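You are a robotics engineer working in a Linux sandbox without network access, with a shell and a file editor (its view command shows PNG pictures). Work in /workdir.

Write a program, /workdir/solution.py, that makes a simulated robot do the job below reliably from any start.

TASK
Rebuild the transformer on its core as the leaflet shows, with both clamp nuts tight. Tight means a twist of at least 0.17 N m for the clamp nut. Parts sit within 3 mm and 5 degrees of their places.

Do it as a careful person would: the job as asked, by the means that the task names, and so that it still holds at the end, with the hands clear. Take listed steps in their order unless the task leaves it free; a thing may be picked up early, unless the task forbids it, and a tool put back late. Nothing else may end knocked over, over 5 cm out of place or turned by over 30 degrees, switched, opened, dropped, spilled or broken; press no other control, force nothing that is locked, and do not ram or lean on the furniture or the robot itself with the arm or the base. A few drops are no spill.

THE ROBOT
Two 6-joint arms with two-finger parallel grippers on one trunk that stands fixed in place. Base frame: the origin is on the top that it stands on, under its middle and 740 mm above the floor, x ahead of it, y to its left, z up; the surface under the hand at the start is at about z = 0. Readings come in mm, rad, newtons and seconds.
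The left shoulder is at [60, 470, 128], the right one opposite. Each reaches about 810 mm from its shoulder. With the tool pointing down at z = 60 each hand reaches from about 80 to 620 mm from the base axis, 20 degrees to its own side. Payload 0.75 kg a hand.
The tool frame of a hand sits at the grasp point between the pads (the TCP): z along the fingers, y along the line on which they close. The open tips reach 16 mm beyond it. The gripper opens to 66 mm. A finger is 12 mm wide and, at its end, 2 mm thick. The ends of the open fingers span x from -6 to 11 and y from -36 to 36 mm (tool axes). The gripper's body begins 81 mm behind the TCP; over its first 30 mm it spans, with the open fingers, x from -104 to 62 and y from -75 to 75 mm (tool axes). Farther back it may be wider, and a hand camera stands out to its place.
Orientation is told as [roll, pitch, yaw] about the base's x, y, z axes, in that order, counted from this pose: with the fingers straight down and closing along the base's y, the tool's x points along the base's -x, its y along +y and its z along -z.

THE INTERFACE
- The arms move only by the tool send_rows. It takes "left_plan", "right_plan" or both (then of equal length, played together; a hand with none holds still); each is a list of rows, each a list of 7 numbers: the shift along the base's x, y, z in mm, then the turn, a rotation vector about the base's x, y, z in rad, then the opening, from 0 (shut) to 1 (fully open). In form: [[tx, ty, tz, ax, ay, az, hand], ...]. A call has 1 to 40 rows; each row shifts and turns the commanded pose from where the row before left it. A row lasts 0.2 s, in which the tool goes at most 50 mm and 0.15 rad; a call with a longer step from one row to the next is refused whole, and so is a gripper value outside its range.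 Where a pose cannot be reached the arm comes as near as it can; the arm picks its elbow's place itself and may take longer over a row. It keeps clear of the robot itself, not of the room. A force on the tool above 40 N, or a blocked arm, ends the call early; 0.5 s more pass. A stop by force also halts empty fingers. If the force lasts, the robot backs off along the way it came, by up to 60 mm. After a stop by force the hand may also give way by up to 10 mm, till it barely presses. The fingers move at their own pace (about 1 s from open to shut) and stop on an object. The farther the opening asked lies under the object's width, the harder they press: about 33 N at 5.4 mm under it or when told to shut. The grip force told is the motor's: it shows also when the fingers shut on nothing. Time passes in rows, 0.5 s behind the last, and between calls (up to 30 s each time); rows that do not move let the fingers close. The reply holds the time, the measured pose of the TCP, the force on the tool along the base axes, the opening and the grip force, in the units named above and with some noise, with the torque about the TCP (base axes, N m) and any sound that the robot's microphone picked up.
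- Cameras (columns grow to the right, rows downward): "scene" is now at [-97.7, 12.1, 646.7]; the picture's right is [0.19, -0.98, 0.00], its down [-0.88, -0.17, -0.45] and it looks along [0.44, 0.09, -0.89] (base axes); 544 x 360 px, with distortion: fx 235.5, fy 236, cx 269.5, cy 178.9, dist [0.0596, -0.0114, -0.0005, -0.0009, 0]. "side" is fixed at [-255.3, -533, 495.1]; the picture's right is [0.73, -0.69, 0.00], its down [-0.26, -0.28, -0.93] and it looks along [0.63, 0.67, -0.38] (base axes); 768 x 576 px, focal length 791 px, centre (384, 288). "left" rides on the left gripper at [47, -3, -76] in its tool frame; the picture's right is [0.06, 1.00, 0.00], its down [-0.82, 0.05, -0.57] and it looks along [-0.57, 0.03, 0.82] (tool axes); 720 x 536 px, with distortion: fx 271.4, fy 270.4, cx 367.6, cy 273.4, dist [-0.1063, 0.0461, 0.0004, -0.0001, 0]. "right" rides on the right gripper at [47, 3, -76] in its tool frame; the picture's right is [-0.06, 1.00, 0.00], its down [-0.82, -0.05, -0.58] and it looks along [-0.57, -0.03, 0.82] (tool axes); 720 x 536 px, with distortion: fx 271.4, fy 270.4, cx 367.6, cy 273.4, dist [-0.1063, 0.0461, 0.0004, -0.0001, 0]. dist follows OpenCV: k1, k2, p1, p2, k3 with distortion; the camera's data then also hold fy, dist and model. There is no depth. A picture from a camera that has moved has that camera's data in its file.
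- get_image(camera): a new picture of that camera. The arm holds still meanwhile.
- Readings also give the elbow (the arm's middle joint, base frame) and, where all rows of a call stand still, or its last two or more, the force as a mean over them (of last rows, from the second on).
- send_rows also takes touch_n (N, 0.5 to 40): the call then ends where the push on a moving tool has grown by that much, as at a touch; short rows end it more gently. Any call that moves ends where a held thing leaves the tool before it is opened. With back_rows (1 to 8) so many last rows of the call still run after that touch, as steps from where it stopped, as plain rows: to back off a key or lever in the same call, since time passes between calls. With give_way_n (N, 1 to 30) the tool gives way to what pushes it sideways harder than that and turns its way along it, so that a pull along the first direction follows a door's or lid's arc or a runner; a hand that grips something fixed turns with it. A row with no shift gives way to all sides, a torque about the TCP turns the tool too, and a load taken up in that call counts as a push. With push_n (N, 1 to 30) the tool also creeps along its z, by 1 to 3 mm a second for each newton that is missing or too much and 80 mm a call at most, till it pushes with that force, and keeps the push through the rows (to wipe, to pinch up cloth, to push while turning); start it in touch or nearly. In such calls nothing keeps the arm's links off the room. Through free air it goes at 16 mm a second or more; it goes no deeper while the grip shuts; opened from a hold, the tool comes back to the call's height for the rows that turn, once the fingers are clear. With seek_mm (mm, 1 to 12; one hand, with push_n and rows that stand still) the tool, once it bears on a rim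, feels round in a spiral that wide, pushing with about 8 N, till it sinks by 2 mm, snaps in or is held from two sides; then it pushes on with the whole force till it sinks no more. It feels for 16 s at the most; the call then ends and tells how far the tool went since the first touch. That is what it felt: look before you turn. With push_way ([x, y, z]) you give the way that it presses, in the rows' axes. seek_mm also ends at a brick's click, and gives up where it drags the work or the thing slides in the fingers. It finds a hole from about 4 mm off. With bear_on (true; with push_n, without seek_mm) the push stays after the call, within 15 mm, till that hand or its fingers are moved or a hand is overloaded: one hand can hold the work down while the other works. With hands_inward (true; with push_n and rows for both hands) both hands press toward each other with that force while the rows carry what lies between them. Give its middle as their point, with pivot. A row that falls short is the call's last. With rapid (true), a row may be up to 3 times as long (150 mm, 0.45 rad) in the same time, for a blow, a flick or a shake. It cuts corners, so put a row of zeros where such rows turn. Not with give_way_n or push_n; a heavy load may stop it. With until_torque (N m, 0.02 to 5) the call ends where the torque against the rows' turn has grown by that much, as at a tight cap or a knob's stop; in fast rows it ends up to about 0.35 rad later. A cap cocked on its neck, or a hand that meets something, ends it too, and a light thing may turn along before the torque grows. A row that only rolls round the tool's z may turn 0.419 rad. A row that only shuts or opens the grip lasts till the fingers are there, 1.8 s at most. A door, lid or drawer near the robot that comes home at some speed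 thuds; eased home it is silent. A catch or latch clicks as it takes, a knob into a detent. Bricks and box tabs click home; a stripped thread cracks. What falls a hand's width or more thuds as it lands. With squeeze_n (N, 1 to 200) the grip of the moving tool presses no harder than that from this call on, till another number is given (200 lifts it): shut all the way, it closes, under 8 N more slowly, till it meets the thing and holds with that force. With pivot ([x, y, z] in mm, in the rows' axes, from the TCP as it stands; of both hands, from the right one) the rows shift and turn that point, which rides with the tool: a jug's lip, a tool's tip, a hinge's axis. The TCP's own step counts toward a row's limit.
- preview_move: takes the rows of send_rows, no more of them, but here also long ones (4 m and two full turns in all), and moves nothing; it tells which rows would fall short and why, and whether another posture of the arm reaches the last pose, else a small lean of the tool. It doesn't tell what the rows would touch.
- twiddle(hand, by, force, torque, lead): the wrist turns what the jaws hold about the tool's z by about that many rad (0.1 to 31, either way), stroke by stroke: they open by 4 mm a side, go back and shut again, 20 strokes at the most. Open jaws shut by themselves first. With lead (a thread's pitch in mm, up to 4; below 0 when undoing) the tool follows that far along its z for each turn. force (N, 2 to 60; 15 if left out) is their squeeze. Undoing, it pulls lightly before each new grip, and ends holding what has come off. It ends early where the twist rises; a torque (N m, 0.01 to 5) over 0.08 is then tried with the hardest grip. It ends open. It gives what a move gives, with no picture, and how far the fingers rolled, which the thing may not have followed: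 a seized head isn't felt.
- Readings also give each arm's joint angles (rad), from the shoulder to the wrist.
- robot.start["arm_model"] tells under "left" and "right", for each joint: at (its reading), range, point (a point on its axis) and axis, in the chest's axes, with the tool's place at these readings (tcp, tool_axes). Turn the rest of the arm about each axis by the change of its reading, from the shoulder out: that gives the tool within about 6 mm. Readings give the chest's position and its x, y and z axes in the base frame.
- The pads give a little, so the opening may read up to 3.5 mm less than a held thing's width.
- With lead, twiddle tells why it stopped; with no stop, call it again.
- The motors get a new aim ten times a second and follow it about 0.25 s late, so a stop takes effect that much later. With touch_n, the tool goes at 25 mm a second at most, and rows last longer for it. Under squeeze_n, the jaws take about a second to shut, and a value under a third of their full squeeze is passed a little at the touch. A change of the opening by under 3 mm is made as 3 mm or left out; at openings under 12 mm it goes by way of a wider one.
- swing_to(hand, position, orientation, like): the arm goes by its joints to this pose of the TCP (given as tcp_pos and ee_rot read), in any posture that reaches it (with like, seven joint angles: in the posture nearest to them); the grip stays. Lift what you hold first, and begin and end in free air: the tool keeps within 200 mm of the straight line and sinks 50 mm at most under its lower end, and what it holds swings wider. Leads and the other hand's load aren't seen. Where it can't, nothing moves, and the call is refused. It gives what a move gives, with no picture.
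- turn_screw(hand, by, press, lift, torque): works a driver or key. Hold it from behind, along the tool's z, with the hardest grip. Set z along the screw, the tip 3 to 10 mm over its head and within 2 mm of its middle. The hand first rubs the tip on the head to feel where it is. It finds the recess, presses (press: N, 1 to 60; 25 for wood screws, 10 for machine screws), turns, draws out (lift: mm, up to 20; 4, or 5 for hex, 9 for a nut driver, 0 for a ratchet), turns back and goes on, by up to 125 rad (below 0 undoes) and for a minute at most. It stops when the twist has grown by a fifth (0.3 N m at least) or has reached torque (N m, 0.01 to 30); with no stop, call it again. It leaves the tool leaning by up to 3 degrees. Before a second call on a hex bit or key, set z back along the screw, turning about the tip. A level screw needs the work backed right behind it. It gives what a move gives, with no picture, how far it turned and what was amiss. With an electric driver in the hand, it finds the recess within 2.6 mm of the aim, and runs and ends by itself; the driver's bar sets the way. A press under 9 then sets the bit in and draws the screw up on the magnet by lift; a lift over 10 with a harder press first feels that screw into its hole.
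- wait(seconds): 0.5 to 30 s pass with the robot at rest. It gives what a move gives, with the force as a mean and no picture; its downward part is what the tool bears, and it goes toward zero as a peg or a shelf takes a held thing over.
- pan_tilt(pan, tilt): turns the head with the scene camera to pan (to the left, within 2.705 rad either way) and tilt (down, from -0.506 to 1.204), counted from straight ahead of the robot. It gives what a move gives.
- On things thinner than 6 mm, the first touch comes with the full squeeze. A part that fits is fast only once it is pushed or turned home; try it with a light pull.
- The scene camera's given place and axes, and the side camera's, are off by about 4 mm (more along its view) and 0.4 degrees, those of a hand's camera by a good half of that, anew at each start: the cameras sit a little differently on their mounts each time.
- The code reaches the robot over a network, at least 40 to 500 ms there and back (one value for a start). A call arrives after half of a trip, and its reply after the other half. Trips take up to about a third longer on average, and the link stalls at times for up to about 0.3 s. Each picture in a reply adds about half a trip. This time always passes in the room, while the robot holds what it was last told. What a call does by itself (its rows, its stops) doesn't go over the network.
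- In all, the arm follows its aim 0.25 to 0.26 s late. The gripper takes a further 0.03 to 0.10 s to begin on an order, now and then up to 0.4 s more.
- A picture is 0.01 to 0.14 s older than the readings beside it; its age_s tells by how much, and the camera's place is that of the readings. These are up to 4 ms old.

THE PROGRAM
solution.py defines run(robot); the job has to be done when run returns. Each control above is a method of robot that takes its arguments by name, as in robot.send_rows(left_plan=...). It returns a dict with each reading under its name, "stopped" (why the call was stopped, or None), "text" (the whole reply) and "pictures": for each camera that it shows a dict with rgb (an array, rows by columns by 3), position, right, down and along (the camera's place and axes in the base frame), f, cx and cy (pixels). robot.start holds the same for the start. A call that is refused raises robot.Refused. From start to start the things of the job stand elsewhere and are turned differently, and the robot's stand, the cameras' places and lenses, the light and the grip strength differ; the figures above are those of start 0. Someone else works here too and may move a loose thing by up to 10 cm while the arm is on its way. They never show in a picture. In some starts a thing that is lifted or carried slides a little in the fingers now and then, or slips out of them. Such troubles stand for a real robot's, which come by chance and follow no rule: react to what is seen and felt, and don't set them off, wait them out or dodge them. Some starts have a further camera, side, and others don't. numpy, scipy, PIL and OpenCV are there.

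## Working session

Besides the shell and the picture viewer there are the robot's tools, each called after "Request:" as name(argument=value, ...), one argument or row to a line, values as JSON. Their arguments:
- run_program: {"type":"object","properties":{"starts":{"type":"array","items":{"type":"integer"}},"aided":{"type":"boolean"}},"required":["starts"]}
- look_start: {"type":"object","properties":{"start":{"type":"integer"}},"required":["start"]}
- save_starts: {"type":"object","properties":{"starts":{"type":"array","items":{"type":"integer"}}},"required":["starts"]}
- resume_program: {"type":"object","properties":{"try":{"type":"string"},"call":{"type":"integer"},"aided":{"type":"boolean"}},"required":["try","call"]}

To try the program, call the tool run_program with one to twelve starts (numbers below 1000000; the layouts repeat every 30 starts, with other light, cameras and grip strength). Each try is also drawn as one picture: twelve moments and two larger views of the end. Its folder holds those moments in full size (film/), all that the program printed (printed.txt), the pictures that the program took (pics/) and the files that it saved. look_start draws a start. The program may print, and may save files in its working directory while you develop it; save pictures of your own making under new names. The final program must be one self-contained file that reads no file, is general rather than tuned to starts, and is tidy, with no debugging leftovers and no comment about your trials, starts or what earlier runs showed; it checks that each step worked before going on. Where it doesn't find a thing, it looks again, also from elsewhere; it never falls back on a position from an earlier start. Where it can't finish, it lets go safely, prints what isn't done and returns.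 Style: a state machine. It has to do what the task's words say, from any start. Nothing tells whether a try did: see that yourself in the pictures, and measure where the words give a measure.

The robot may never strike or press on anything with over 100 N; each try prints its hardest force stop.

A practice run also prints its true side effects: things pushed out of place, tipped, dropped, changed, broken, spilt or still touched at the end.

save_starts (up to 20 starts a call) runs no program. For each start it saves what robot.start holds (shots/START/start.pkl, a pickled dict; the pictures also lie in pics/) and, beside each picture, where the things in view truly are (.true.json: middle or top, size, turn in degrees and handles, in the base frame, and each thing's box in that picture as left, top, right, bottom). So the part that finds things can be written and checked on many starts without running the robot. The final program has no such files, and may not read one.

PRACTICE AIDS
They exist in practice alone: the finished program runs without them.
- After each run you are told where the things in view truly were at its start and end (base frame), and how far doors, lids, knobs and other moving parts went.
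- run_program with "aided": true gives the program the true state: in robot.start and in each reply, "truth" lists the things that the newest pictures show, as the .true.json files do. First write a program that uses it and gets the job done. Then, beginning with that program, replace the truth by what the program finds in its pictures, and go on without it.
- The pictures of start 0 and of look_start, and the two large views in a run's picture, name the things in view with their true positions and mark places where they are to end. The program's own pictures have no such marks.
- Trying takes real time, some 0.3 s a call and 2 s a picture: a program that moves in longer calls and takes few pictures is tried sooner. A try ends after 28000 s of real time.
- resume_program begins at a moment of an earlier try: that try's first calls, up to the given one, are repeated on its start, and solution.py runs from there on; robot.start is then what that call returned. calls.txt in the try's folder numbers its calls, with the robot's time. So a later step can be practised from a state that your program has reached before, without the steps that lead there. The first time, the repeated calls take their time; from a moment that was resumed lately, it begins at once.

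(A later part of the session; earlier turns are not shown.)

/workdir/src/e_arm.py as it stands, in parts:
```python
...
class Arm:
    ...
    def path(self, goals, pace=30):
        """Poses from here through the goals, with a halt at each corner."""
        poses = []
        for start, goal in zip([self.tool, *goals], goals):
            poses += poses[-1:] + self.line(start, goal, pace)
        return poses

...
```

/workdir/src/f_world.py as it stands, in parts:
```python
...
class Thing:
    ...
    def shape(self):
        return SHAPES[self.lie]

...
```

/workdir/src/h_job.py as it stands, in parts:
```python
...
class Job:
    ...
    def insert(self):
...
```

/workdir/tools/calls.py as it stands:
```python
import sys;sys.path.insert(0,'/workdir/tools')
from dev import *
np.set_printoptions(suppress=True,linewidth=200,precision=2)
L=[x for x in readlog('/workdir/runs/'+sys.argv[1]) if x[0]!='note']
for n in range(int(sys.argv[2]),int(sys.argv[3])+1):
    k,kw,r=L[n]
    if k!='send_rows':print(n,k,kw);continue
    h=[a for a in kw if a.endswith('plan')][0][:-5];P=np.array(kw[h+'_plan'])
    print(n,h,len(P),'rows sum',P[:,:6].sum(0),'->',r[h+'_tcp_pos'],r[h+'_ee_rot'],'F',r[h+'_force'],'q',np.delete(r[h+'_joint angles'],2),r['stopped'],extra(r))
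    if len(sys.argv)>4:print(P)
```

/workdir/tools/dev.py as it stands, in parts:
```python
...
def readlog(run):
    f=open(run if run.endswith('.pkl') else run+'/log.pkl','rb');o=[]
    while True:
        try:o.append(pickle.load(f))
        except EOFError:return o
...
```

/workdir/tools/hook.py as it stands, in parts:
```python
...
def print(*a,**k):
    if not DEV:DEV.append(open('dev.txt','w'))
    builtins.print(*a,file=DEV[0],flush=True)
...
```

```bash
cd /workdir && sed -n 86,160p runs/033_start17/dev.txt; ls runs/033_start17 | grep "^v0[3-6]" | tr '\n' ' '
```

```text
    v037 c58 bare winding s0.65 n97 chi0 [ 0.  -0.3  0.2  0.3  0.3 -0. ]
    judge bare winding True [-0.3 -0.   0. ]
== PLAN call 58 141s t=108 
== TAKE call 58 141s t=108 ('right', 'shunt', '', array([ 330., -246.]), 'lean 0', 'seat', '2.4')
    move [330 451 230] err [ 1.8 -0.1  0.7 -0.  -0.1 -0.1] F [6 0 2] 
    move [ 330 -246   77] err [-0.9 -0.9  1.   0.1 -0.  -0.3] F [-6 -4 -1] 
    v038 c61 shunt s0.68 n87 chi1 [ 1.3  0.3  0.1  0.  -0.   4.8]
    move [ 331 -246   37] err [-0.6  1.  -0.6 -0.4  0.1  0.1] F [1 2 4] 
    v039 c63 shunt s0.77 n91 chi0 [ 0.1  0.   0.2  0.  -0.   0. ]
    move [ 331 -246   31] err [-0.  -0.1 -0.2  0.2  0.3  0.1] F [1 2 3] 
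    move [ 331 -246   23] err [ 0.  -0.2  0.8  0.   0.   0. ] F [2 1 4] 
    nudge True 1 calls [-0.13 -0.43 -0.35] [-0.   0.1 -0. ]
    closed 38.9 21.1
== CARRY call 67 155s t=125 
    move [370   4 140] err [ 3.6  2.1 -0.2 -2.2  1.5  0.3] F [3 3 4] 
    v040 c69 core s0.77 n486 chi0 [-0.2 -0.  -0.1 -0.  -0.  -0. ]
    v041 c69 shunt s0.71 n68 chi0 [-0.2 -0.5  0.9  0.2 -0.  -0. ]
    part vs seat [-2.   2.9 79.4 -1.3 -2.5 -0.3]
    move [370   4 104] err [-1.5 -0.6  1.2 -0.1  0.1 -0.2] F [ -8 -10  -1] 
== ALIGN call 70 163s t=132 
    v042 c71 core s0.75 n502 chi0 [ 0.2 -0.   0.1 -0.  -0.  -0. ]
    v043 c71 shunt s0.60 n68 chi0 [-0.2  0.1 -0.1 -0.2  0.   0. ]
    part vs seat [ 0.8 -1.2 41.6 -0.   0.1  0.3]
    move [371   4  97] err [-0.7  0.6  2.1  0.3 -0.3 -0.1] F [12 19  1] 
    nudge True 8 calls [-0.58 -0.52 -0.43] [-0.1 -0.2  0.2]
    v044 c81 core s0.75 n505 chi0 [ 0.3  0.2  0.1  0.  -0.  -0. ]
    v045 c81 shunt s0.47 n68 chi0 [-0.2  0.   0.1  0.6 -0.   0. ]
    v046 c81 shunt s0.45 n76 chi0 [-0.2 -3.7 -0.7 -0.8  0.1 -0.1]
    part vs seat [-3.4 -0.5 32.7  0.3  0.8 -0.2]
== INSERT call 81 178s t=142 
    nudge True 2 calls [-0.54 -0.29 -2.85] [-0.1  0.2  0. ]
    dip 0.3 [ 0.9 -0.9 35.2 -0.3 -0.2 -0. ] F [-1  0  2]
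    nudge True 4 calls [0.07 0.54 4.78] [ 0.5 -0.1  0. ]
    dip -0.0 [-0.3 -0.1 30.4  0.1  0.4 -0. ] F [-4 -6  0]
    nudge True 0 calls [-0.08  0.29  0.  ] [ 0.4 -0.1  0. ]
    dip 0.7 [-0.4  0.1 29.7  0.2  0.5  0. ] F [-10 -15  -3]
    dip 0.1 [ 0.1 -0.2 29.6  0.1  0.4  0. ] F [3 6 8]
!! the shunt rests on the rim
    move [370   7 100] err [ 1.5  1.9  5.7  0.5 -0.4 -0.3] F [ -8 -11  -4] 
== ALIGN call 93 193s t=157 
    v047 c94 core s0.77 n489 chi0 [-0.1 -0.2 -0.1 -0.1  0.   0. ]
    v048 c94 shunt s0.49 n68 chi3 [ 0.3  3.2  1.5  0.4 -0.1  0.1]
    v049 c94 shunt s0.54 n69 chi8 [-0.1 -4.6 13.3  9.9 -0.6 -0. ]
    part vs seat [-7.4  1.8 45.8  0.7 -9.2  0.3]
    move [371  13  83] err [-0.1 -0.6 -9.8 -7.5  4.7  0.2] F [ -9 -14   1] 
!! ALIGN: the right hand met something
== RECOVER call 106 213s t=172 
    move [372   8 190] err [-2.   3.   4.8 -9.4  6.3  0.2] F [12 18  5] 
== SURVEY call 108 216s t=175 
    move [ 330 -451  230] err [-2.5  1.4 -2.9 -0.3  0.1 -0.3] F [6 1 2] 
== PLAN call 110 225s t=180 
== SET_DOWN call 110 225s t=180 
    move [ 400 -340   35] err [-1.2 -3.4 -1.1 -0.2  0.2  0. ] F [2 0 3] 
    v050 c112 shunt s0.47 n68 chi4 [ 3.4  0.6  1.3 -0.1  0.9 -0.2]
    v051 c112 shunt s0.46 n67 chi1 [ 3.7 -0.2  0.2  0.1  3.1 -0.2]
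    move [ 396 -340   17] err [-0.9 -0.1  0.2 -0.4 -0.4  0.1] F [7 2 0] 
    move [ 396 -340    7] err [-1.1 -0.1 -9.6 -0.2  0.7 -1.4] F [-5 -3 28] 
    dip -0.0 [ 396.8 -339.8   16.9] F [-10  -6  30]
    dip 0.1 [ 396.8 -339.8   16.8] F [-10  -6  38]
    v052 c117 shunt s0.27 n67 chi0 [-0.3 -0.3  0.7  0.1  0.1 -0.2]
    v053 c117 shunt s0.34 n70 chi5 [-5.5  0.1 11.1  0.1 -6.1 -0.1]
!! SET_DOWN: the shunt doesn't get down to the table
== RECOVER call 117 239s t=192 
    move [ 396 -340  190] err [ 1.6  1.7  1.7 -0.1 -0.7  0.5] F [ 0 -1 -5] 
== SURVEY call 119 243s t=196 
    move [ 330 -451  230] err [-1.4  0.9  1.2 -0.1 -0.2 -0.3] F [8 1 2] 
== PLAN call 121 249s t=198 
== SET_DOWN call 121 250s t=198 
    move [ 400 -340   23] err [-2.4 -1.1 -2.4  0.   0.6  0. ] F [2 1 3] 
    v054 c123 shunt s0.44 n70 chi0 [-0.1  0.4  0.2 -0.2  0.5  0. ]
    v055 c123 shunt s0.35 n69 chi3 [-0.9  0.2  5.1 -0.1 -9.1  0.5]
    move [ 399 -340   -2] err [ -2.3  -1.8 -18.6  -0.3   1.2  -0.2] F [-18  -6  35] 
!! SET_DOWN: the right hand met something
== RECOVER call 125 259s t=208 
    move [ 398 -339  190] err [ 1.3 -0.4 -0.2  0.2 -0.4 -0.3] F [ 0  0 -4] 
v030_core.jpg v031_barewinding.jpg v032_core.jpg v033_barewinding.jpg v034_core.jpg v035_barewinding.jpg v036_core.jpg v037_barewinding.jpg v038_shunt.jpg v039_shunt.jpg v040_core.jpg v041_shunt.jpg v042_core.jpg v043_shunt.jpg v044_core.jpg v045_shunt.jpg v046_shunt.jpg v047_core.jpg v048_shunt.jpg v049_shunt.jpg v050_shunt.jpg v051_shunt.jpg v052_shunt.jpg v053_shunt.jpg v054_shunt.jpg v055_shunt.jpg v056_shunt.jpg v057_shunt.jpg v058_shunt.jpg v059_shunt.jpg v060_shunt.jpg v061_shunt.jpg v062_shunt.jpg v063_shunt.jpg v064_shunt.jpg v065_shunt.jpg v066_shunt.jpg 
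```

```bash
cd /workdir && cat > tools/mont.py <<'EOF'
"""mont.py RUN out.png v1 v2 ... [crop=x0,y0,x1,y1]: a montage of overlays."""
import sys,glob,cv2,numpy as np
run,out=sys.argv[1:3];crop=None;ims=[];cols=3
for a in sys.argv[3:]:
    if a.startswith('crop='):crop=list(map(int,a[5:].split(',')));continue
    if a.startswith('cols='):cols=int(a[5:]);continue
    f=glob.glob('/workdir/runs/%s/v%03d_*.jpg'%(run,int(a)))[0];ims.append((a,cv2.imread(f)))
o=[]
for a,im in ims:
    if crop:
        s=im.shape[1]/720;x0,y0,x1,y1=[int(c*s) for c in crop];im=im[y0:y1,x0:x1]
    im=cv2.resize(im,None,fx=(1500//cols)/im.shape[1],fy=(1500//cols)/im.shape[1],interpolation=cv2.INTER_CUBIC)
    cv2.putText(im,a,(5,25),0,0.8,(0,255,255),2);o.append(im)
while len(o)%cols:o.append(o[0]*0)
cv2.imwrite(out,np.vstack([np.hstack(o[i:i+cols]) for i in range(0,len(o),cols)]))
EOF
python tools/mont.py 033_start17 /tmp/m.png 41 43 45 46 48 49 crop=270,180,470,340; cat tools/lib.py
```

```text
import glob,sys
sys.path.insert(0,'/workdir/tools')
from common import *
from dev import *
from mont import mont
for _f in sorted(glob.glob('/workdir/src/*.py')):
    exec(compile(open(_f).read(),_f,'exec'))
def draw(view,fits,scale=1,box=None,g=0.6):
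    im=gain(view.rgb,g)
    if box is None: box=(0,0,*view.size)
    if box=='auto':
        px=np.vstack([(f.outline if hasattr(f,'outline') else f).pixels for f in fits]); lo=np.maximum(px.min(0)-15,0).astype(int);hi=np.minimum(px.max(0)+15,view.size).astype(int);box=(*lo,*(hi-lo))
    x,y,w,h=box
    if scale>20: scale=scale/max(w,h)
    im=cv2.resize(im[y:y+h,x:x+w],None,fx=scale,fy=scale,interpolation=cv2.INTER_CUBIC)
    for f in fits:
        if hasattr(f,'outline'):
            if not f.count: continue
            px=view.project(apply(f.pose,f.outline.local));sup=f.support if len(f.support)==len(px) else np.zeros(len(px))
        else: px=f.pixels;sup=np.ones(len(px))
        for p,s in zip(px,sup):
            q=(p-[x,y]+0.5)*scale-0.5
            cv2.circle(im,(int(round(q[0]*4)),int(round(q[1]*4))),3,(0,255,0) if s>0.4 else (0,0,255),-1,cv2.LINE_AA,2)
    return im
def tpose(t): return flat_pose(t['centre'][0],t['centre'][1],rad(t['yaw']),t['foot_top_z'][0])
def rpose(r,h): return pose(r[h+'_tcp_pos'],rmat(r[h+'_ee_rot']))
KIND={'transformer core':'core','bare winding':'bare winding','taped winding':'taped winding','iron yoke':'yoke','clamp bar':'clamp bar','small iron shunt':'shunt','clamp nut':'nut','leaflet':'leaflet'}
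def fits(run):
    """Replays the searches of a run: yields (n, name, view, T, free, others, attached, pose, score)."""
    L=readlog('runs/'+run);f=open('runs/'+run+'/fits.pkl','rb');calls=[x for x in L if x[0] not in('start','note')];off=None
    sh=lambda l:[(SHAPES[s] if isinstance(s,str) else s,P) for s,P in l]
    while True:
        try:n,c,name,cam,T,free,o,a,P,sc=pickle.load(f)
        except EOFError:return
        if name=='fingers':off=0;continue
        if off is None: off=c-1-[i for i,x in enumerate(calls) if x[0]=='get_image' and x[1]['camera']!='scene'][0]
        k,kw,r=calls[c-1-off];v=View(r['pictures'][kw['camera']]);v.camera=cam;v.reply=r
        yield n,name,v,T,free,sh(o),sh(a),P,sc
```

View /tmp/m.png

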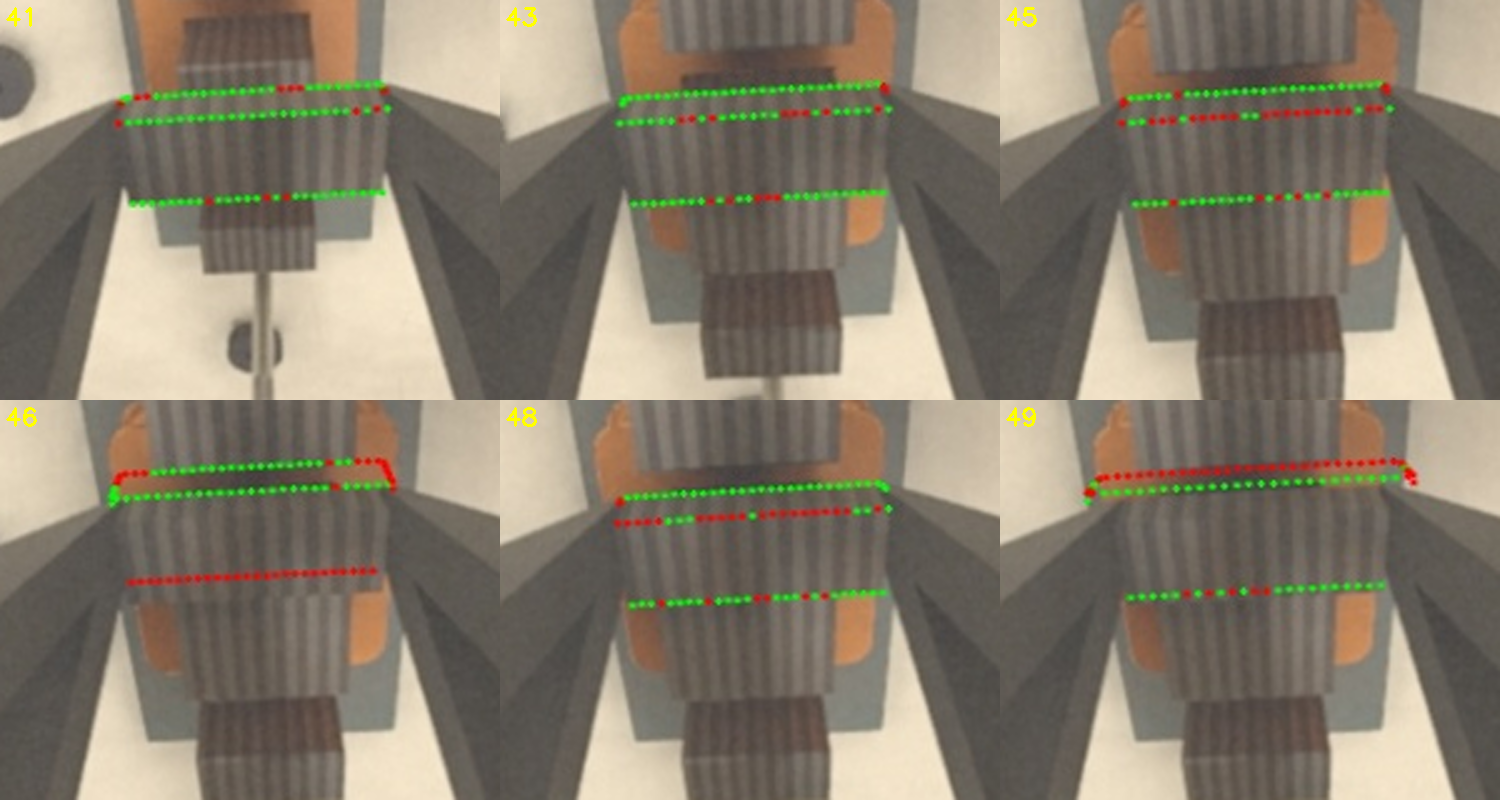

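```bash
cd /workdir && grep -n -B14 -A12 "SLIDE: the left" runs/033_start6/dev.txt | cut -c1-200; echo ------; grep -n -B16 -A14 "fingers shut to" runs/033_start21/dev.txt | cut -c1-220
```

```text
38-    v022 c20 core s0.72 n600 chi1 [ 0.1 -0.3 -0.2  0.   0.   0. ]
39-    v023 c20 bare winding s0.78 n129 chi0 [-0.4 -0.2 -0.1  0.   0.  -0.1]
40-    v024 c20 bare winding s0.41 n130 chi4 [-1.9 -1.2  0.4 -0.1  0.1 -0.1]
41-== PLAN call 20 95s t=59 
42-== TAKE call 20 95s t=59 ('left', 'core', 'slide', array([207., 305.]), 'lean 0', array([303., 241.]), '7.8')
43-    move [207 305 138] err [ 0.1  0.7 -1.1 -7.9 -6.8 -0. ] F [ 0 -1  4] 
44-    v025 c22 core s0.70 n641 chi0 [ 0.  -0.2 -0.1 -0.   0.  -0. ]
45-    move [207 305  98] err [-0.4  0.2  0.4 -4.2 -3.7 -0. ] F [ 1 -1  3] 
46-    v026 c24 core s0.74 n604 chi3 [-0.   0.  -0.1 -0.2 -0.1  0.1]
47-    move [207 306  92] err [-0.2  0.8 -0.6 -4.  -3.8  0.1] F [ 0 -1  4] 
48-    move [207 306  49] err [ 1.  -0.  -0.3  0.2  0.1  0.1] F [-1 -2  4] 
49-    nudge True 1 calls [ 0.7   0.48 -0.42] [0.2 0.  0.1]
50-    closed 31.8 32.2
51-== SLIDE call 28 109s t=70 
52:!! SLIDE: the left hand met something
53-== RECOVER call 29 112s t=74 
54-    move [263 262 190] err [ 4.4 -2.9  0.9 -0.4 -0.2  0.2] F [ 1  0 -5] 
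55-== SURVEY call 32 116s t=78 
56-    move [330 451 230] err [-1.9 -2.6  0.2 -0.1  0.1  0.1] F [ 1 -1 -5] 
57-== PLAN call 34 127s t=81 
58-== TAKE call 34 127s t=81 ('left', 'core', 'slide', array([255., 282.]), 'lean 0', array([303., 250.]), '2.6')
59-    move [255 282 138] err [ 1.6 -0.  -2.4  0.2  0.1 -0.2] F [0 0 4] 
60-    v027 c36 core s0.76 n579 chi1 [-0.3  1.4  0.2 -0.1 -0.1  2.1]
61-    move [254 283  98] err [ 0.6  1.5 -0.7  0.1 -0.1  0.3] F [ 1 -2  4] 
62-    v028 c38 core s0.76 n544 chi1 [-0.3  0.1  0.  -0.1  0.  -0. ]
63-    move [254 284  92] err [-0.3 -0.5  0.8 -0.2  0.1  0. ] F [0 0 5] 
64-    move [254 284  49] err [-0.9  0.6  0.4  0.   0.2 -0.3] F [ 0 -1  4] 
------
530-    roll [0.25]  at 1.40 [326.2  40.6 116.8] F [ 1 -3  1] tw 0.21 lead 0.014 ore 53/-84/0 bar 92/-84/0 nut 104/-174/0 nut 104/-97/0 op 23.5 
531-    roll [0.25]  at 1.65 [328.1  42.  116.8] F [-2  2  0] tw 0.17 lead 0.010 ore 53/-84/0 bar 92/-84/0 nut 104/-174/0 nut 104/-97/0 op 23.5 
532-    roll [0.25]  at 1.90 [329.1  42.2 116.9] F [-4  8 -1] tw 0.14 lead 0.009 ore 53/-84/0 bar 92/-84/0 nut 104/-174/0 nut 104/-97/0 op 23.3 
533-    roll [0.25]  at 2.15 [331.8  41.7 117.2] F [-1  0  0] tw 0.21 lead 0.015 ore 53/-84/0 bar 92/-84/0 nut 104/-175/0 nut 104/-97/0 op 23.1 
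534-    v145 c477 core s0.69 n304 chi0 [ 0.   0.2  0.1 -0.   0.   0.1]
535-    v146 c477 nut s0.68 n76 chi0 [-0.1 -0.2 -0.1  0.   0.   0. ]
536-    nudge True 2 calls [0.53 0.03 0.29] [-0.6 -0.4  0.6]
537-    closed 23.3 22.0
538-    nut on core [67.79  0.08 96.48]
539-    roll [0.25]  at 2.38 [327.7  41.6 117.2] F [0 2 4] tw 0.14 lead 0.012 ore 53/-84/0 bar 92/-84/0 nut 104/-175/0 nut 104/-97/0 op 23.3 
540-    roll [0.25]  at 2.63 [328.   41.4 117.1] F [-6 11  0] tw 0.09 lead 0.009 ore 53/-84/0 bar 92/-84/0 nut 104/-175/0 nut 104/-97/0 op 23.3 
541-    nudge True 0 calls [-1.5   1.48  0.54] [0. 0. 0.]
542-    roll [-5.43]  at -2.79 [298.2  21.9 116.7] F [-10   0  -6] tw -0.14 lead 0.024 ore 53/-84/0 bar 92/-84/0 nut 104/-179/0 nut 104/-97/0 op 39.1 
543-    v147 c486 core s0.85 n115 chi0 [-0.1  0.2 -0.   0.  -0.  -0.1]
544-    v148 c486 nut s0.80 n18 chi0 [-0.   0.  -0.1  0.   0.   0. ]
545-    nudge False 14 calls [29.31 16.92 -2.95] [-1.3 -0.8 -0.8]
546:!! TIGHTEN: the fingers shut to 0.0 mm, not to 23.6 mm
547-== RECOVER call 501 954s t=779 
548-    move [295  22 190] err [-9.5 -6.5 21.  -2.5  0.2 -0.4] F [-7 12 -4] 
549-== SURVEY call 504 960s t=783 
550-    move [330 451 230] err [-5.5 -1.3 -1.3  0.3 -0.1 -0.4] F [ 7 -1  3] 
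551-== PLAN call 506 964s t=788 
552-== TAKE call 506 964s t=788 ('left', 'nut', '', array([327.,  43.]), 'lean 0', 'seat', '0.2')
553-    move [327  43 178] err [ 4.5  0.5 -5.9  0.1 -0.2  0.4] F [-5  7 -2] 
554-    v149 c508 core s0.82 n223 chi1 [-0.5  0.3  0.1 -0.   0.  -0.6]
555-    v150 c508 nut s0.79 n65 chi0 [-0.  -0.2 -0.4  0.  -0.  -0. ]
556-    move [327  43 138] err [-3.5 -0.4  3.2 -0.2 -0.1 -0.2] F [ 1 -2  3] 
557-    v151 c510 core s0.80 n163 chi0 [ 0.   0.4 -0.1  0.  -0.  -0. ]
558-    v152 c510 nut s0.82 n71 chi0 [ 0.  -0.1  0.  -0.  -0.1 -0. ]
559-    move [328  43 132] err [-1.9  0.1  2.   0.   0.2 -0. ] F [  7 -13   1] 
560-    move [328  43 132] err [-1.  -0.5  0.4 -0.   0.1 -0. ] F [ 1 -1 -4] 
```

```bash
cd /workdir && grep -h "lies" runs/033_start*/dev.txt | cut -c1-330; echo; grep -n "==\|!!" runs/033_start14/dev.txt | sed -n 1,75p | cut -c1-150 | grep -v PLAN
```

```text
    lies [(np.float64(0.45), 'yoke on edge', [101.4, 216.5, 0.0], 80), (np.float64(0.44), 'yoke', [100.0, 216.1, 0.0], 80)]
    lies [(np.float64(1.24), 'yoke', [100.0, 216.4, -0.4], 80), (np.float64(0.86), 'yoke on edge', [97.0, 217.6, -0.6], 80)]
    lies [(np.float64(1.75), 'yoke', [100.4, 215.8, -0.5], 80), (np.float64(1.17), 'yoke on edge', [102.3, 217.5, -1.2], 80)]
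    lies [(np.float64(0.71), 'bare winding', [267.9, 287.7, 0.0], 85)]
    lies [(np.float64(1.39), 'bare winding', [267.9, 287.7, -0.2], 85)]
    lies [(np.float64(2.11), 'bare winding', [268.1, 287.7, -0.1], 85)]
    lies [(np.float64(0.75), 'taped winding', [464.6, -26.2, 0.0], 91)]
    lies [(np.float64(1.47), 'taped winding', [464.2, -26.9, -0.3], 91)]
    lies [(np.float64(2.16), 'taped winding', [464.3, -26.9, -0.4], 91)]
    lies [(np.float64(0.52), 'yoke on edge', [150.4, 212.2, 0.0], 108), (np.float64(0.49), 'yoke', [158.6, 203.6, 0.0], 108)]
    lies [(np.float64(1.37), 'yoke', [158.9, 203.7, -0.1], 108), (np.float64(1.03), 'yoke on edge', [148.8, 209.9, -0.0], 108)]
    lies [(np.float64(2.19), 'yoke', [158.5, 203.4, -0.1], 108), (np.float64(1.4), 'yoke on edge', [152.0, 209.9, -0.2], 108)]
    lies [(np.float64(0.69), 'taped winding', [133.4, 36.6, 0.0], 59)]
    lies [(np.float64(1.41), 'taped winding', [133.6, 36.8, 0.0], 59)]
    lies [(np.float64(2.16), 'taped winding', [133.2, 37.3, -0.0], 59)]

3:== SURVEY call 0 2s t=0 
7:== CALIBRATE call 3 20s t=8 
22:== CALIBRATE call 11 48s t=33 
41:== TAKE call 20 77s t=58 ('left', 'bare winding', '', array([363., 203.]), 'lean 0', 'seat', '0.0')
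51:== CARRY call 29 89s t=69 
57:== ALIGN call 32 98s t=75 
66:== INSERT call 39 110s t=81 
73:!! the bare winding rests on the rim
75:== ALIGN call 54 128s t=98 
84:== INSERT call 57 135s t=100 
95:!! the bare winding rests on the rim
97:== ALIGN call 73 152s t=119 
107:== INSERT call 80 162s t=125 
124:== CHECK call 104 188s t=152 
129:== TAKE call 105 190s t=152 ('left', 'shunt', '', array([214.,  77.]), 'lean 0', 'seat', '0.8')
138:== CARRY call 116 202s t=166 
144:== ALIGN call 119 208s t=172 
153:== INSERT call 122 213s t=173 
167:== CHECK call 137 230s t=191 
172:== TAKE call 138 232s t=191 ('right', 'shunt', '', array([ 255., -219.]), 'lean 0', array([190.,  20.]), '3.0')
182:== SET_DOWN call 148 248s t=209 
192:== TAKE call 158 264s t=226 ('left', 'shunt', '', array([189.,  21.]), 'lean 0', 'seat', '0.0')
202:== CARRY call 172 282s t=251 
208:== ALIGN call 175 289s t=256 
217:== INSERT call 180 296s t=260 
232:== CHECK call 199 317s t=282 
237:== TAKE call 200 319s t=282 ('right', 'taped winding', '', array([ 353., -222.]), 'lean 0', array([210.,  40.]), '3.2')
248:== SET_DOWN call 211 335s t=301 
258:== TAKE call 221 353s t=319 ('left', 'taped winding', '', array([209.,  41.]), 'lean 0', 'seat', '0.0')
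268:== CARRY call 230 368s t=338 
274:== ALIGN call 233 375s t=345 
284:== INSERT call 239 384s t=350 
295:== CHECK call 255 401s t=368 
300:== TAKE call 256 402s t=368 ('left', 'yoke', '', array([ 99., 213.]), 'lean 0', 'seat', '0.0')
303:!! TAKE: the yoke isn't where it was
304:== RECOVER call 258 407s t=374 
306:== SURVEY call 261 410s t=379 
309:== TAKE call 263 416s t=382 ('left', 'yoke', '', array([ 98., 212.]), 'lean 0', 'seat', '0.0')
312:!! TAKE: the yoke isn't where it was
313:== RECOVER call 265 421s t=389 
315:== SURVEY call 268 423s t=393 
318:== IDENTIFY call 270 430s t=397 
332:== TAKE call 276 446s t=414 ('left', 'yoke', '', array([100., 216.]), 'lean 0', 'seat', '0.0')
341:== CARRY call 284 455s t=424 
347:== ALIGN call 287 463s t=431 
356:== INSERT call 291 468s t=434 
367:== CHECK call 304 483s t=450 
372:== TAKE call 305 485s t=450 ('left', 'clamp bar', '', array([119.,  45.]), 'lean 0', 'seat', '0.3')
381:== CARRY call 314 495s t=462 
387:== ALIGN call 317 503s t=469 
396:== INSERT call 321 509s t=472 
403:!! the clamp bar rests on the rim
405:== ALIGN call 331 520s t=484 
414:== INSERT call 337 528s t=488 
428:== CHECK call 363 556s t=518 
433:== TAKE call 364 558s t=518 ('right', 'nut', '', array([ 288., -142.]), 'lean 0', 'seat', '0.4')
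443:== CARRY call 380 575s t=542 
449:== ALIGN call 383 582s t=547 
458:== INSERT call 389 589s t=552 
469:== RUN_NUT call 396 600s t=560 
520:== CHECK call 451 709s t=657 
```

```bash
cd /workdir && python tools/calls.py 033_start21 480 504 | cut -c1-260; sed -n 500,530p runs/033_start21/dev.txt | cut -c1-200
```

```text
480 left 2 rows sum [0. 0. 0. 0. 0. 0.] -> [325.8, 39.8, 114.8] [-0.082, -0.021, 3.108] F [-3.3, 5.5, 0.4] q [ 1.03  0.62  1.03 -0.03  1.57 -2.15] None []
481 left 6 rows sum [ 0.    0.    0.   -0.    0.02 -0.25] -> [326.8, 39.8, 114.8] [-0.073, -0.038, 2.88] F [0.1, 2.5, 3.9] q [ 1.03  0.62  1.03 -0.03  1.57 -2.38] None []
482 left 6 rows sum [ 0.    0.    0.   -0.    0.02 -0.25] -> [327.1, 39.6, 114.7] [-0.065, -0.057, 2.627] F [-5.8, 10.6, -0.4] q [ 1.03  0.62  1.02 -0.03  1.58 -2.63] None []
483 left 2 rows sum [ 2.24 -0.12  6.55 -0.01 -0.01  0.02] -> [327.1, 39.6, 114.7] [-0.066, -0.061, 2.625] F [0.8, -1.1, 1.5] q [ 1.03  0.63  1.02 -0.03  1.58 -2.63] None []
484 left 2 rows sum [0. 0. 0. 0. 0. 0.] -> [328.0, 38.7, 114.6] [-0.063, -0.056, 2.625] F [1.5, -2.7, 0.8] q [ 1.03  0.63  1.02 -0.03  1.57 -2.63] None []
485 left 16 rows sum [ 0.    0.    0.   -0.01 -0.31  5.43] -> [297.2, 20.2, 114.2] [0.016, -0.074, 1.696] F [-9.6, -0.2, -5.8] q [ 1.09  0.63  1.02 -0.01  1.57  2.79] None []
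486 get_image {'camera': 'left'}
487 left 2 rows sum [5.14 7.53 0.2  0.02 0.01 0.02] -> [297.3, 20.3, 114.4] [0.016, -0.074, 1.696] F [-1.4, -21.0, 1.1] q [ 1.09  0.63  1.02 -0.01  1.57  2.79] None []
488 left 2 rows sum [-1.6   2.58  0.22  0.01  0.01  0.  ] -> [297.1, 24.0, 118.3] [0.024, -0.089, 1.688] F [-9.6, -2.2, -4.8] q [ 1.09  0.63  1.01 -0.01  1.6   2.77] None []
489 left 2 rows sum [ 0.68  0.37 -8.7   0.01  0.01  0.  ] -> [297.4, 24.0, 118.2] [0.024, -0.089, 1.693] F [-2.9, -12.5, 7.3] q [ 1.09  0.63  1.01 -0.01  1.6   2.78] None []
490 left 2 rows sum [ 0.05 -0.03 -2.05  0.    0.    0.  ] -> [297.5, 24.0, 118.2] [0.023, -0.089, 1.697] F [-8.3, -4.8, 6.4] q [ 1.09  0.63  1.01 -0.01  1.6   2.78] None []
491 left 2 rows sum [-0.01 -0.06 -2.05  0.    0.    0.  ] -> [297.6, 23.9, 118.2] [0.024, -0.091, 1.702] F [-10.6, -1.3, 7.3] q [ 1.09  0.63  1.   -0.01  1.6   2.79] None []
492 left 2 rows sum [ 0.09  0.01 -2.1   0.    0.    0.  ] -> [297.8, 23.9, 118.1] [0.024, -0.091, 1.702] F [-5.0, -11.6, 12.1] q [ 1.09  0.63  1.   -0.01  1.6   2.79] None []
493 left 2 rows sum [ 0.01 -0.03 -2.04  0.    0.    0.  ] -> [297.9, 23.8, 118.1] [0.022, -0.089, 1.707] F [-10.3, -2.6, 12.2] q [ 1.08  0.63  1.   -0.01  1.6   2.79] None []
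494 left 2 rows sum [-0.36  0.52 -1.99  0.01  0.    0.  ] -> [298.0, 23.7, 118.0] [0.025, -0.093, 1.708] F [-8.2, -3.6, 12.8] q [ 1.08  0.63  1.   -0.01  1.6   2.79] None []
495 left 2 rows sum [-0.22  0.62 -1.88  0.01  0.    0.  ] -> [298.0, 23.7, 118.0] [0.025, -0.093, 1.71] F [-10.9, -2.3, 14.3] q [ 1.08  0.63  1.   -0.01  1.61  2.79] None []
496 left 2 rows sum [-0.31  0.58 -1.91  0.01  0.    0.  ] -> [298.0, 23.7, 117.9] [0.026, -0.096, 1.711] F [-10.1, -2.7, 15.2] q [ 1.08  0.64  0.99 -0.01  1.61  2.79] None []
497 left 2 rows sum [ 0.02  0.01 -1.92  0.    0.    0.  ] -> [298.0, 23.7, 117.9] [0.026, -0.096, 1.711] F [-5.0, -13.1, 21.2] q [ 1.08  0.64  0.99 -0.01  1.61  2.79] None []
498 left 2 rows sum [-0.    0.   -1.92  0.    0.    0.  ] -> [297.9, 23.7, 117.8] [0.026, -0.096, 1.711] F [-6.9, -10.3, 20.9] q [ 1.08  0.64  0.99 -0.01  1.61  2.79] None []
499 left 2 rows sum [-0.01  0.   -1.85  0.    0.    0.  ] -> [298.0, 23.6, 117.8] [0.026, -0.096, 1.711] F [-10.7, -1.4, 18.5] q [ 1.08  0.64  0.99 -0.01  1.61  2.8 ] None []
500 left 2 rows sum [-0.04 -0.01 -1.89  0.    0.    0.  ] -> [298.0, 23.6, 117.7] [0.026, -0.098, 1.711] F [-10.6, -0.4, 19.1] q [ 1.08  0.64  0.99 -0.01  1.61  2.8 ] None []
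501 left 2 rows sum [0. 0. 0. 0. 0. 0.] -> [314.4, 27.5, 114.1] [0.017, -0.092, 1.747] F [-1.9, -12.1, 17.9] q [ 1.05  0.65  0.98 -0.01  1.61  2.8 ] None []
502 left 2 rows sum [ -7.13 -10.93   2.92  -0.02  -0.02  -0.02] -> [312.9, 27.7, 112.6] [0.009, -0.103, 1.747] F [-6.7, 3.4, 16.1] q [ 1.06  0.65  0.98 -0.03  1.61  2.81] None []
503 left 2 rows sum [0. 0. 0. 0. 0. 0.] -> [293.5, 20.6, 110.1] [0.023, -0.119, 1.73] F [-10.9, -3.1, 18.0] q [ 1.1   0.66  0.98 -0.01  1.62  2.83] None []
504 left 4 rows sum [-18.23 -13.35  72.16   0.01   0.    -0.02] -> [302.7, 26.8, 166.5] [0.012, -0.161, 1.749] F [-6.6, 12.2, -4.3] q [ 1.08  0.7   0.71 -0.04  1.88  2.82] None []
    v140 c429 nut s0.66 n76 chi0 [ 0.   0.  -0.1  0.   0.   0. ]
    nudge True 5 calls [-0.45  0.18  0.27] [ 0.1  0.3 -0.4]
    closed 23.3 21.9
    nut on core [68.   -0.05 96.83]
    roll [0.25]  at -2.56 [327.8  42.4 117.5] F [-1  0  1] tw 0.02 lead 0.005 ore 53/-84/0 bar 92/-84/0 nut 104/-61/0 nut 104/-97/0 op 23.3 
    roll [0.25]  at -2.31 [327.9  42.5 117.6] F [-3  3  0] tw 0.06 lead 0.007 ore 53/-84/0 bar 92/-84/0 nut 104/-76/0 nut 104/-97/0 op 23.5 
    roll [0.25]  at -2.06 [328.2  42.5 117.6] F [ 2 -4  2] tw 0.05 lead 0.005 ore 53/-84/0 bar 92/-84/0 nut 104/-90/0 nut 104/-97/0 op 23.5 
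    roll [0.25]  at -1.81 [328.4  42.3 117.5] F [-1  0  1] tw 0.07 lead 0.002 ore 53/-84/0 bar 92/-84/0 nut 104/-105/0 nut 104/-97/0 op 23.5 
    roll [0.25]  at -1.56 [328.4  42.3 117.4] F [ 2 -4  4] tw 0.05 lead 0.005 ore 53/-84/0 bar 92/-84/0 nut 104/-119/0 nut 104/-97/0 op 23.5 
    roll [0.25]  at -1.31 [328.6  42.  117.5] F [-3  3  0] tw 0.04 lead 0.000 ore 53/-84/0 bar 92/-84/0 nut 104/-134/0 nut 104/-97/0 op 23.5 
    roll [0.25]  at -1.06 [328.6  41.8 117.3] F [ 0 -2  1] tw 0.10 lead 0.005 ore 53/-84/0 bar 92/-84/0 nut 104/-148/0 nut 104/-97/0 op 23.5 
    roll [0.25]  at -0.81 [328.3  41.7 117.3] F [-4  5  0] tw 0.12 lead 0.007 ore 53/-84/0 bar 92/-84/0 nut 104/-157/0 nut 104/-97/0 op 23.3 
    roll [0.25]  at -0.56 [328.   41.6 117.3] F [-5  6  0] tw 0.10 lead 0.009 ore 53/-84/0 bar 92/-84/0 nut 104/-163/0 nut 104/-97/0 op 23.1 
    roll [0.25]  at -0.32 [327.8  41.7 116.9] F [ 3 -8  3] tw 0.12 lead 0.011 ore 53/-84/0 bar 92/-84/0 nut 104/-170/0 nut 104/-97/0 op 23.1 
    roll [0.25]  at -0.06 [327.6  42.  116.8] F [ 3 -6  3] tw 0.15 lead 0.007 ore 53/-84/0 bar 92/-84/0 nut 104/-170/0 nut 104/-97/0 op 23.3 
    roll [0.25]  at 0.18 [327.4  42.3 116.5] F [ 3 -7  5] tw 0.13 lead 0.012 ore 53/-84/0 bar 92/-84/0 nut 104/-171/0 nut 104/-97/0 op 23.1 
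    roll [0.25]  at 0.43 [327.6  44.6 116.4] F [-4  5  2] tw 0.15 lead 0.011 ore 53/-84/0 bar 92/-84/0 nut 104/-172/0 nut 104/-97/0 op 23.1 
    v141 c451 core s0.79 n155 chi0 [ 0.1 -0.3  0.  -0.  -0.  -0.1]
    v142 c451 nut s0.70 n75 chi0 [-0.  -0.2 -0.3  0.   0.   0. ]
    nudge True 9 calls [-0.2   0.41  0.11] [1.1 0.3 0.5]
    closed 23.3 22.1
    nut on core [67.85  0.02 96.59]
    roll [0.25]  at 0.67 [327.6  39.5 117.2] F [-3  1  3] tw 0.17 lead 0.015 ore 53/-84/0 bar 92/-84/0 nut 104/-172/0 nut 104/-97/0 op 23.3 
    roll [0.25]  at 0.92 [327.   39.3 116.9] F [-3  2  1] tw 0.13 lead 0.011 ore 53/-84/0 bar 92/-84/0 nut 104/-173/0 nut 104/-97/0 op 23.5 
    roll [0.25]  at 1.17 [325.8  38.8 116.8] F [-5  6  0] tw 0.23 lead 0.012 ore 53/-84/0 bar 92/-84/0 nut 104/-173/0 nut 104/-97/0 op 23.3 
    v143 c467 core s0.72 n209 chi0 [ 0.2 -0.3  0.1 -0.  -0.   0.1]
    v144 c467 nut s0.80 n75 chi0 [ 0.  -0.1 -0.1  0.   0.   0. ]
    nudge True 2 calls [ 0.21 -0.16  0.53] [-0.1 -0.  -0.4]
    closed 23.3 22.3
    nut on core [67.95  0.   96.55]
    roll [0.25]  at 1.40 [326.2  40.6 116.8] F [ 1 -3  1] tw 0.21 lead 0.014 ore 53/-84/0 bar 92/-84/0 nut 104/-174/0 nut 104/-97/0 op 23.5 
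```

```bash
cd /workdir && python tools/calls.py 033_start6 27 32 v | cut -c1-400 | head -60; cat tools/calls.py
```

```text
27 left 2 rows sum [ 0.49 -0.68 -1.99  0.    0.   -0.  ] -> [211.6, 297.0, 46.3] [0.017, -0.049, -1.096] F [0.6, -1.7, 4.6] q [ 0.86 -0.24  2.49 -0.01  0.84 -0.23] None []
[[ 0.49 -0.68 -1.99  0.    0.   -0.    0.76]
 [ 0.    0.    0.    0.    0.    0.    0.76]]
28 left 2 rows sum [0. 0. 0. 0. 0. 0.] -> [211.5, 297.2, 45.7] [0.021, -0.045, -1.092] F [1.8, -2.2, 4.1] q [ 0.86 -0.24  2.49 -0.01  0.84 -0.23] None []
[[0. 0. 0. 0. 0. 0. 0.]
 [0. 0. 0. 0. 0. 0. 0.]]
29 left 16 rows sum [ 99.6  -68.09   4.93   0.02  -0.02  -0.4 ] -> [267.8, 253.5, 40.1] [0.0, -0.005, -1.316] F [5.5, -4.6, 0.4] q [ 0.81  0.02  2.23  0.    0.89 -0.52] stopped in row 13 (left hand): the force on the tool passed its limit at 40 N (the readings are from after the stop); the commanded pose is now the measured one ['stops so far: 1, the hardest at 40 N', 'stopped in row 13 (left hand
[[ 9.05 -8.46  3.09 -0.01 -0.01 -0.03  0.  ]
 [ 6.14 -4.78  0.11  0.   -0.   -0.03  0.  ]
 [ 6.2  -4.71  0.11  0.   -0.   -0.03  0.  ]
 [ 5.6  -3.89  0.05  0.01  0.   -0.03  0.  ]
 [ 6.32 -4.57  0.12  0.   -0.   -0.03  0.  ]
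 [ 6.38 -4.5   0.13  0.   -0.   -0.03  0.  ]
 [ 6.43 -4.43  0.13  0.   -0.   -0.03  0.  ]
 [ 6.49 -4.35  0.13  0.   -0.   -0.03  0.  ]
 [ 6.55 -4.28  0.14  0.   -0.   -0.03  0.  ]
 [ 6.6  -4.21  0.14  0.   -0.   -0.03  0.  ]
 [ 6.66 -4.13  0.15  0.   -0.   -0.03  0.  ]
 [ 6.71 -4.06  0.15  0.   -0.   -0.03  0.  ]
 [ 6.77 -3.99  0.15  0.   -0.   -0.03  0.  ]
 [ 6.82 -3.91  0.16  0.   -0.   -0.03  0.  ]
 [ 6.87 -3.84  0.16  0.   -0.   -0.03  0.  ]
 [ 0.    0.    0.    0.    0.    0.    0.  ]]
30 left 2 rows sum [-0.4  -0.45  1.15  0.   -0.    0.01] -> [267.8, 253.5, 40.2] [0.002, -0.005, -1.312] F [4.8, -4.9, 0.1] q [ 0.81  0.02  2.23  0.    0.89 -0.51] None ['stops so far: 1, the hardest at 40 N']
[[-0.4  -0.45  1.15  0.   -0.    0.01  0.  ]
 [ 0.    0.    0.    0.    0.    0.    0.  ]]
31 left 2 rows sum [0. 0. 0. 0. 0. 0.] -> [267.6, 253.7, 40.1] [0.002, -0.004, -1.302] F [3.8, -2.8, -1.3] q [ 0.81  0.02  2.23  0.    0.89 -0.5 ] None ['stops so far: 1, the hardest at 40 N']
[[0.   0.   0.   0.   0.   0.   0.76]
 [0.   0.   0.   0.   0.   0.   0.76]]
32 left 6 rows sum [ -1.84   2.5  154.71  -0.01  -0.01   0.01] -> [263.4, 257.0, 189.0] [0.002, 0.005, -1.3] F [0.9, 0.2, -5.4] q [ 0.81 -0.2   1.92 -0.    1.42 -0.49] None ['stops so far: 1, the hardest at 40 N']
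[[ 0.95 -0.98 34.08 -0.01 -0.01  0.    0.76]
 [-0.65  0.89 30.26  0.   -0.    0.    0.76]
 [-0.69  0.88 30.19  0.   -0.    0.    0.76]
 [-0.71  0.87 30.12  0.   -0.    0.    0.76]
 [-0.74  0.85 30.06  0.   -0.    0.    0.76]
 [ 0.    0.    0.    0.    0.    0.    0.76]]
import sys;sys.path.insert(0,'/workdir/tools')
from dev import *
np.set_printoptions(suppress=True,linewidth=200,precision=2)
L=[x for x in readlog('/workdir/runs/'+sys.argv[1]) if x[0]!='note']
for n in range(int(sys.argv[2]),int(sys.argv[3])+1):
    k,kw,r=L[n]
    if k!='send_rows':print(n,k,kw);continue
    h=[a for a in kw if a.endswith('plan')][0][:-5];P=np.array(kw[h+'_plan'])
    print(n,h,len(P),'rows sum',P[:,:6].sum(0),'->',r[h+'_tcp_pos'],r[h+'_ee_rot'],'F',r[h+'_force'],'q',np.delete(r[h+'_joint angles'],2),r['stopped'],extra(r))
    if len(sys.argv)>4:print(P)
```

```bash
cd /workdir && cat > tools/t60.py <<'EOF'
import sys,glob;sys.path.insert(0,'/workdir/tools')
from dev import *
np.set_printoptions(suppress=True,linewidth=200,precision=1)
for d in sorted(glob.glob('/workdir/runs/033_start*')):
    L=[x for x in readlog(d) if x[0]!='note'];out=[]
    for n in range(2,len(L)):
        k,kw,r=L[n]
        if k!='send_rows':continue
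        h=[a for a in kw if a.endswith('plan')][0][:-5];P=np.array(kw[h+'_plan'])
        if abs(P[:,:3]).sum()==0 and P[:,5].sum()>2 and P[0,6]>0.5:
            m=n-1
            while L[m][0]!='send_rows':m-=1
            p=L[m][2];dd=np.array(r[h+'_tcp_pos'])-p[h+'_tcp_pos']
            out.append('%d:%.1f/%.1f(%.0f)'%(n,np.hypot(*dd[:2]),dd[2],p[h+'_opening']))
    print(d[-7:],' '.join(out))
EOF
python tools/t60.py; ls runs/033_start21/pics | tail -30 | tr '\n' ' '; python tools/mont.py 033_start21 /tmp/m.png 145 147 cols=2
```

```text
start13 323:2.0/-1.3(40) 331:0.2/0.3(40) 340:0.5/0.2(40) 349:0.8/0.0(40) 356:0.4/0.0(40) 365:1.0/-0.4(40) 377:1.3/0.3(40) 440:1.3/1.1(40) 447:0.7/0.6(40) 455:0.7/0.4(40) 463:1.0/0.0(40) 471:0.4/0.2(40) 480:0.4/0.0(40) 489:0.8/0.3(40) 542:0.9/0.3(40) 573:1.8/1.5(40)
start14 400:1.0/4.8(40) 408:1.0/-1.1(40) 419:1.8/3.8(40) 427:0.6/1.3(40) 434:1.1/-2.8(40) 443:0.6/1.2(40) 484:0.4/-0.4(40) 493:0.7/-0.1(40) 501:0.9/0.9(40) 510:0.3/0.1(40) 516:0.4/-0.8(40) 522:0.4/0.0(40) 529:1.0/0.1(40)
start15 339:0.8/0.6(40) 348:0.4/0.3(40) 357:0.4/0.4(40) 365:0.4/0.3(40) 374:0.1/0.3(40) 382:0.4/0.1(40) 442:0.3/1.2(40) 450:0.6/0.3(40) 457:1.0/0.5(40) 465:0.6/0.4(40) 472:0.5/0.4(40) 478:1.1/0.1(40) 487:0.6/0.3(40) 550:0.9/1.1(40) 577:0.6/0.3(40)
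start16 334:0.8/1.3(40) 342:1.2/-0.1(40) 351:1.6/0.0(40) 358:0.5/0.2(40) 367:0.6/-0.1(40) 373:0.8/0.0(40) 419:1.6/0.7(40) 435:1.5/-0.8(40) 443:1.4/0.2(40) 450:0.5/-0.1(40) 460:0.9/-1.0(40) 468:0.6/0.3(40) 480:2.1/-0.3(40) 549:0.3/0.4(40) 632:0.4/0.2(40)
start17 
start19 366:1.1/-1.4(40) 376:1.4/0.0(40) 386:0.4/0.8(40) 395:0.8/0.5(40) 404:0.5/0.0(40) 412:1.1/1.1(40) 470:2.0/-1.0(40) 480:0.6/-0.6(40) 488:0.5/-0.1(40) 498:0.4/0.8(40) 509:2.6/1.4(40) 518:1.8/0.6(40) 531:1.9/0.2(40) 587:1.7/-1.0(40)
start20 301:0.6/0.5(40) 310:0.3/0.4(40) 317:0.8/0.8(40) 324:0.1/0.3(40) 331:0.8/0.3(40) 339:0.4/0.6(40) 382:0.1/-1.6(40) 392:1.0/-2.0(40) 401:0.4/-0.1(40) 408:0.9/0.0(40) 417:0.9/0.5(40) 428:0.2/-0.3(40) 438:0.8/1.9(40) 446:1.3/-3.9(40)
start21 292:0.7/1.0(40) 302:1.9/-1.2(40) 309:1.3/2.5(40) 319:1.6/-1.5(40) 327:1.4/1.0(40) 334:1.2/0.5(40) 375:0.9/1.7(40) 387:2.1/-0.7(40) 395:0.3/-0.3(40) 405:0.4/-0.2(40) 412:1.0/-2.0(40) 418:1.1/-1.1(40) 428:1.3/-3.2(40) 485:35.9/-0.4(40) 522:1.7/3.1(40) 656:0.1/1.2(40)
start22 327:0.1/0.4(40) 334:0.7/-0.1(40) 346:0.8/1.2(40) 353:1.9/-1.6(40) 361:0.5/1.2(40) 373:0.3/0.2(40) 381:1.3/0.2(40) 420:0.2/1.1(40) 429:0.5/1.1(40) 440:0.6/-4.6(40) 449:0.6/-3.8(40) 458:1.3/-4.2(40) 466:0.4/-0.3(40) 475:0.2/1.4(40) 554:0.4/2.6(40)
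start24 348:1.3/2.2(40) 358:1.7/0.1(40) 365:0.5/-0.1(40) 373:0.5/-1.1(40) 384:1.7/-4.8(40) 393:1.2/-2.2(40) 404:0.8/0.5(40) 453:0.5/-1.6(40) 464:2.2/-1.3(40) 475:2.4/1.2(40) 492:0.9/0.3(40) 500:0.8/-0.4(40) 506:1.9/0.3(40) 551:1.7/-0.1(40) 574:1.2/3.7(40)
_start3 302:0.5/-1.5(40) 310:0.1/-1.1(40) 323:0.7/0.2(40) 340:0.1/-3.1(40) 349:0.9/-0.8(40) 357:0.4/1.4(40) 396:0.5/-1.4(40) 415:1.1/-1.3(40) 425:1.2/-0.6(40) 433:0.3/1.9(40) 442:0.2/-3.2(40) 452:0.8/-3.4(40) 462:0.2/2.8(40) 507:0.9/0.1(40)
_start6 401:0.7/-2.1(40) 410:1.8/0.6(40) 418:0.5/-0.9(40) 426:0.8/1.1(40) 434:0.9/0.1(40) 444:2.4/1.4(40) 455:1.7/-3.8(40) 501:2.2/1.6(40) 513:2.2/-1.4(40) 520:1.4/0.1(40) 527:0.6/-1.0(40) 540:0.6/-2.9(40) 549:1.1/-3.9(40) 560:0.8/-1.6(40) 608:2.4/-1.3(40)
572_left.json 572_left.png 582_left.json 582_left.png 593_left.json 593_left.png 602_left.json 602_left.png 612_left.json 612_left.png 634_left.json 634_left.png 637_right.json 637_right.png 639_right.json 639_right.png 649_right.json 649_right.png 666_right.json 666_right.png 685_right.json 685_right.png 693_right.json 693_right.png 701_right.json 701_right.png 710_right.json 710_right.png 722_right.json 722_right.png 
```

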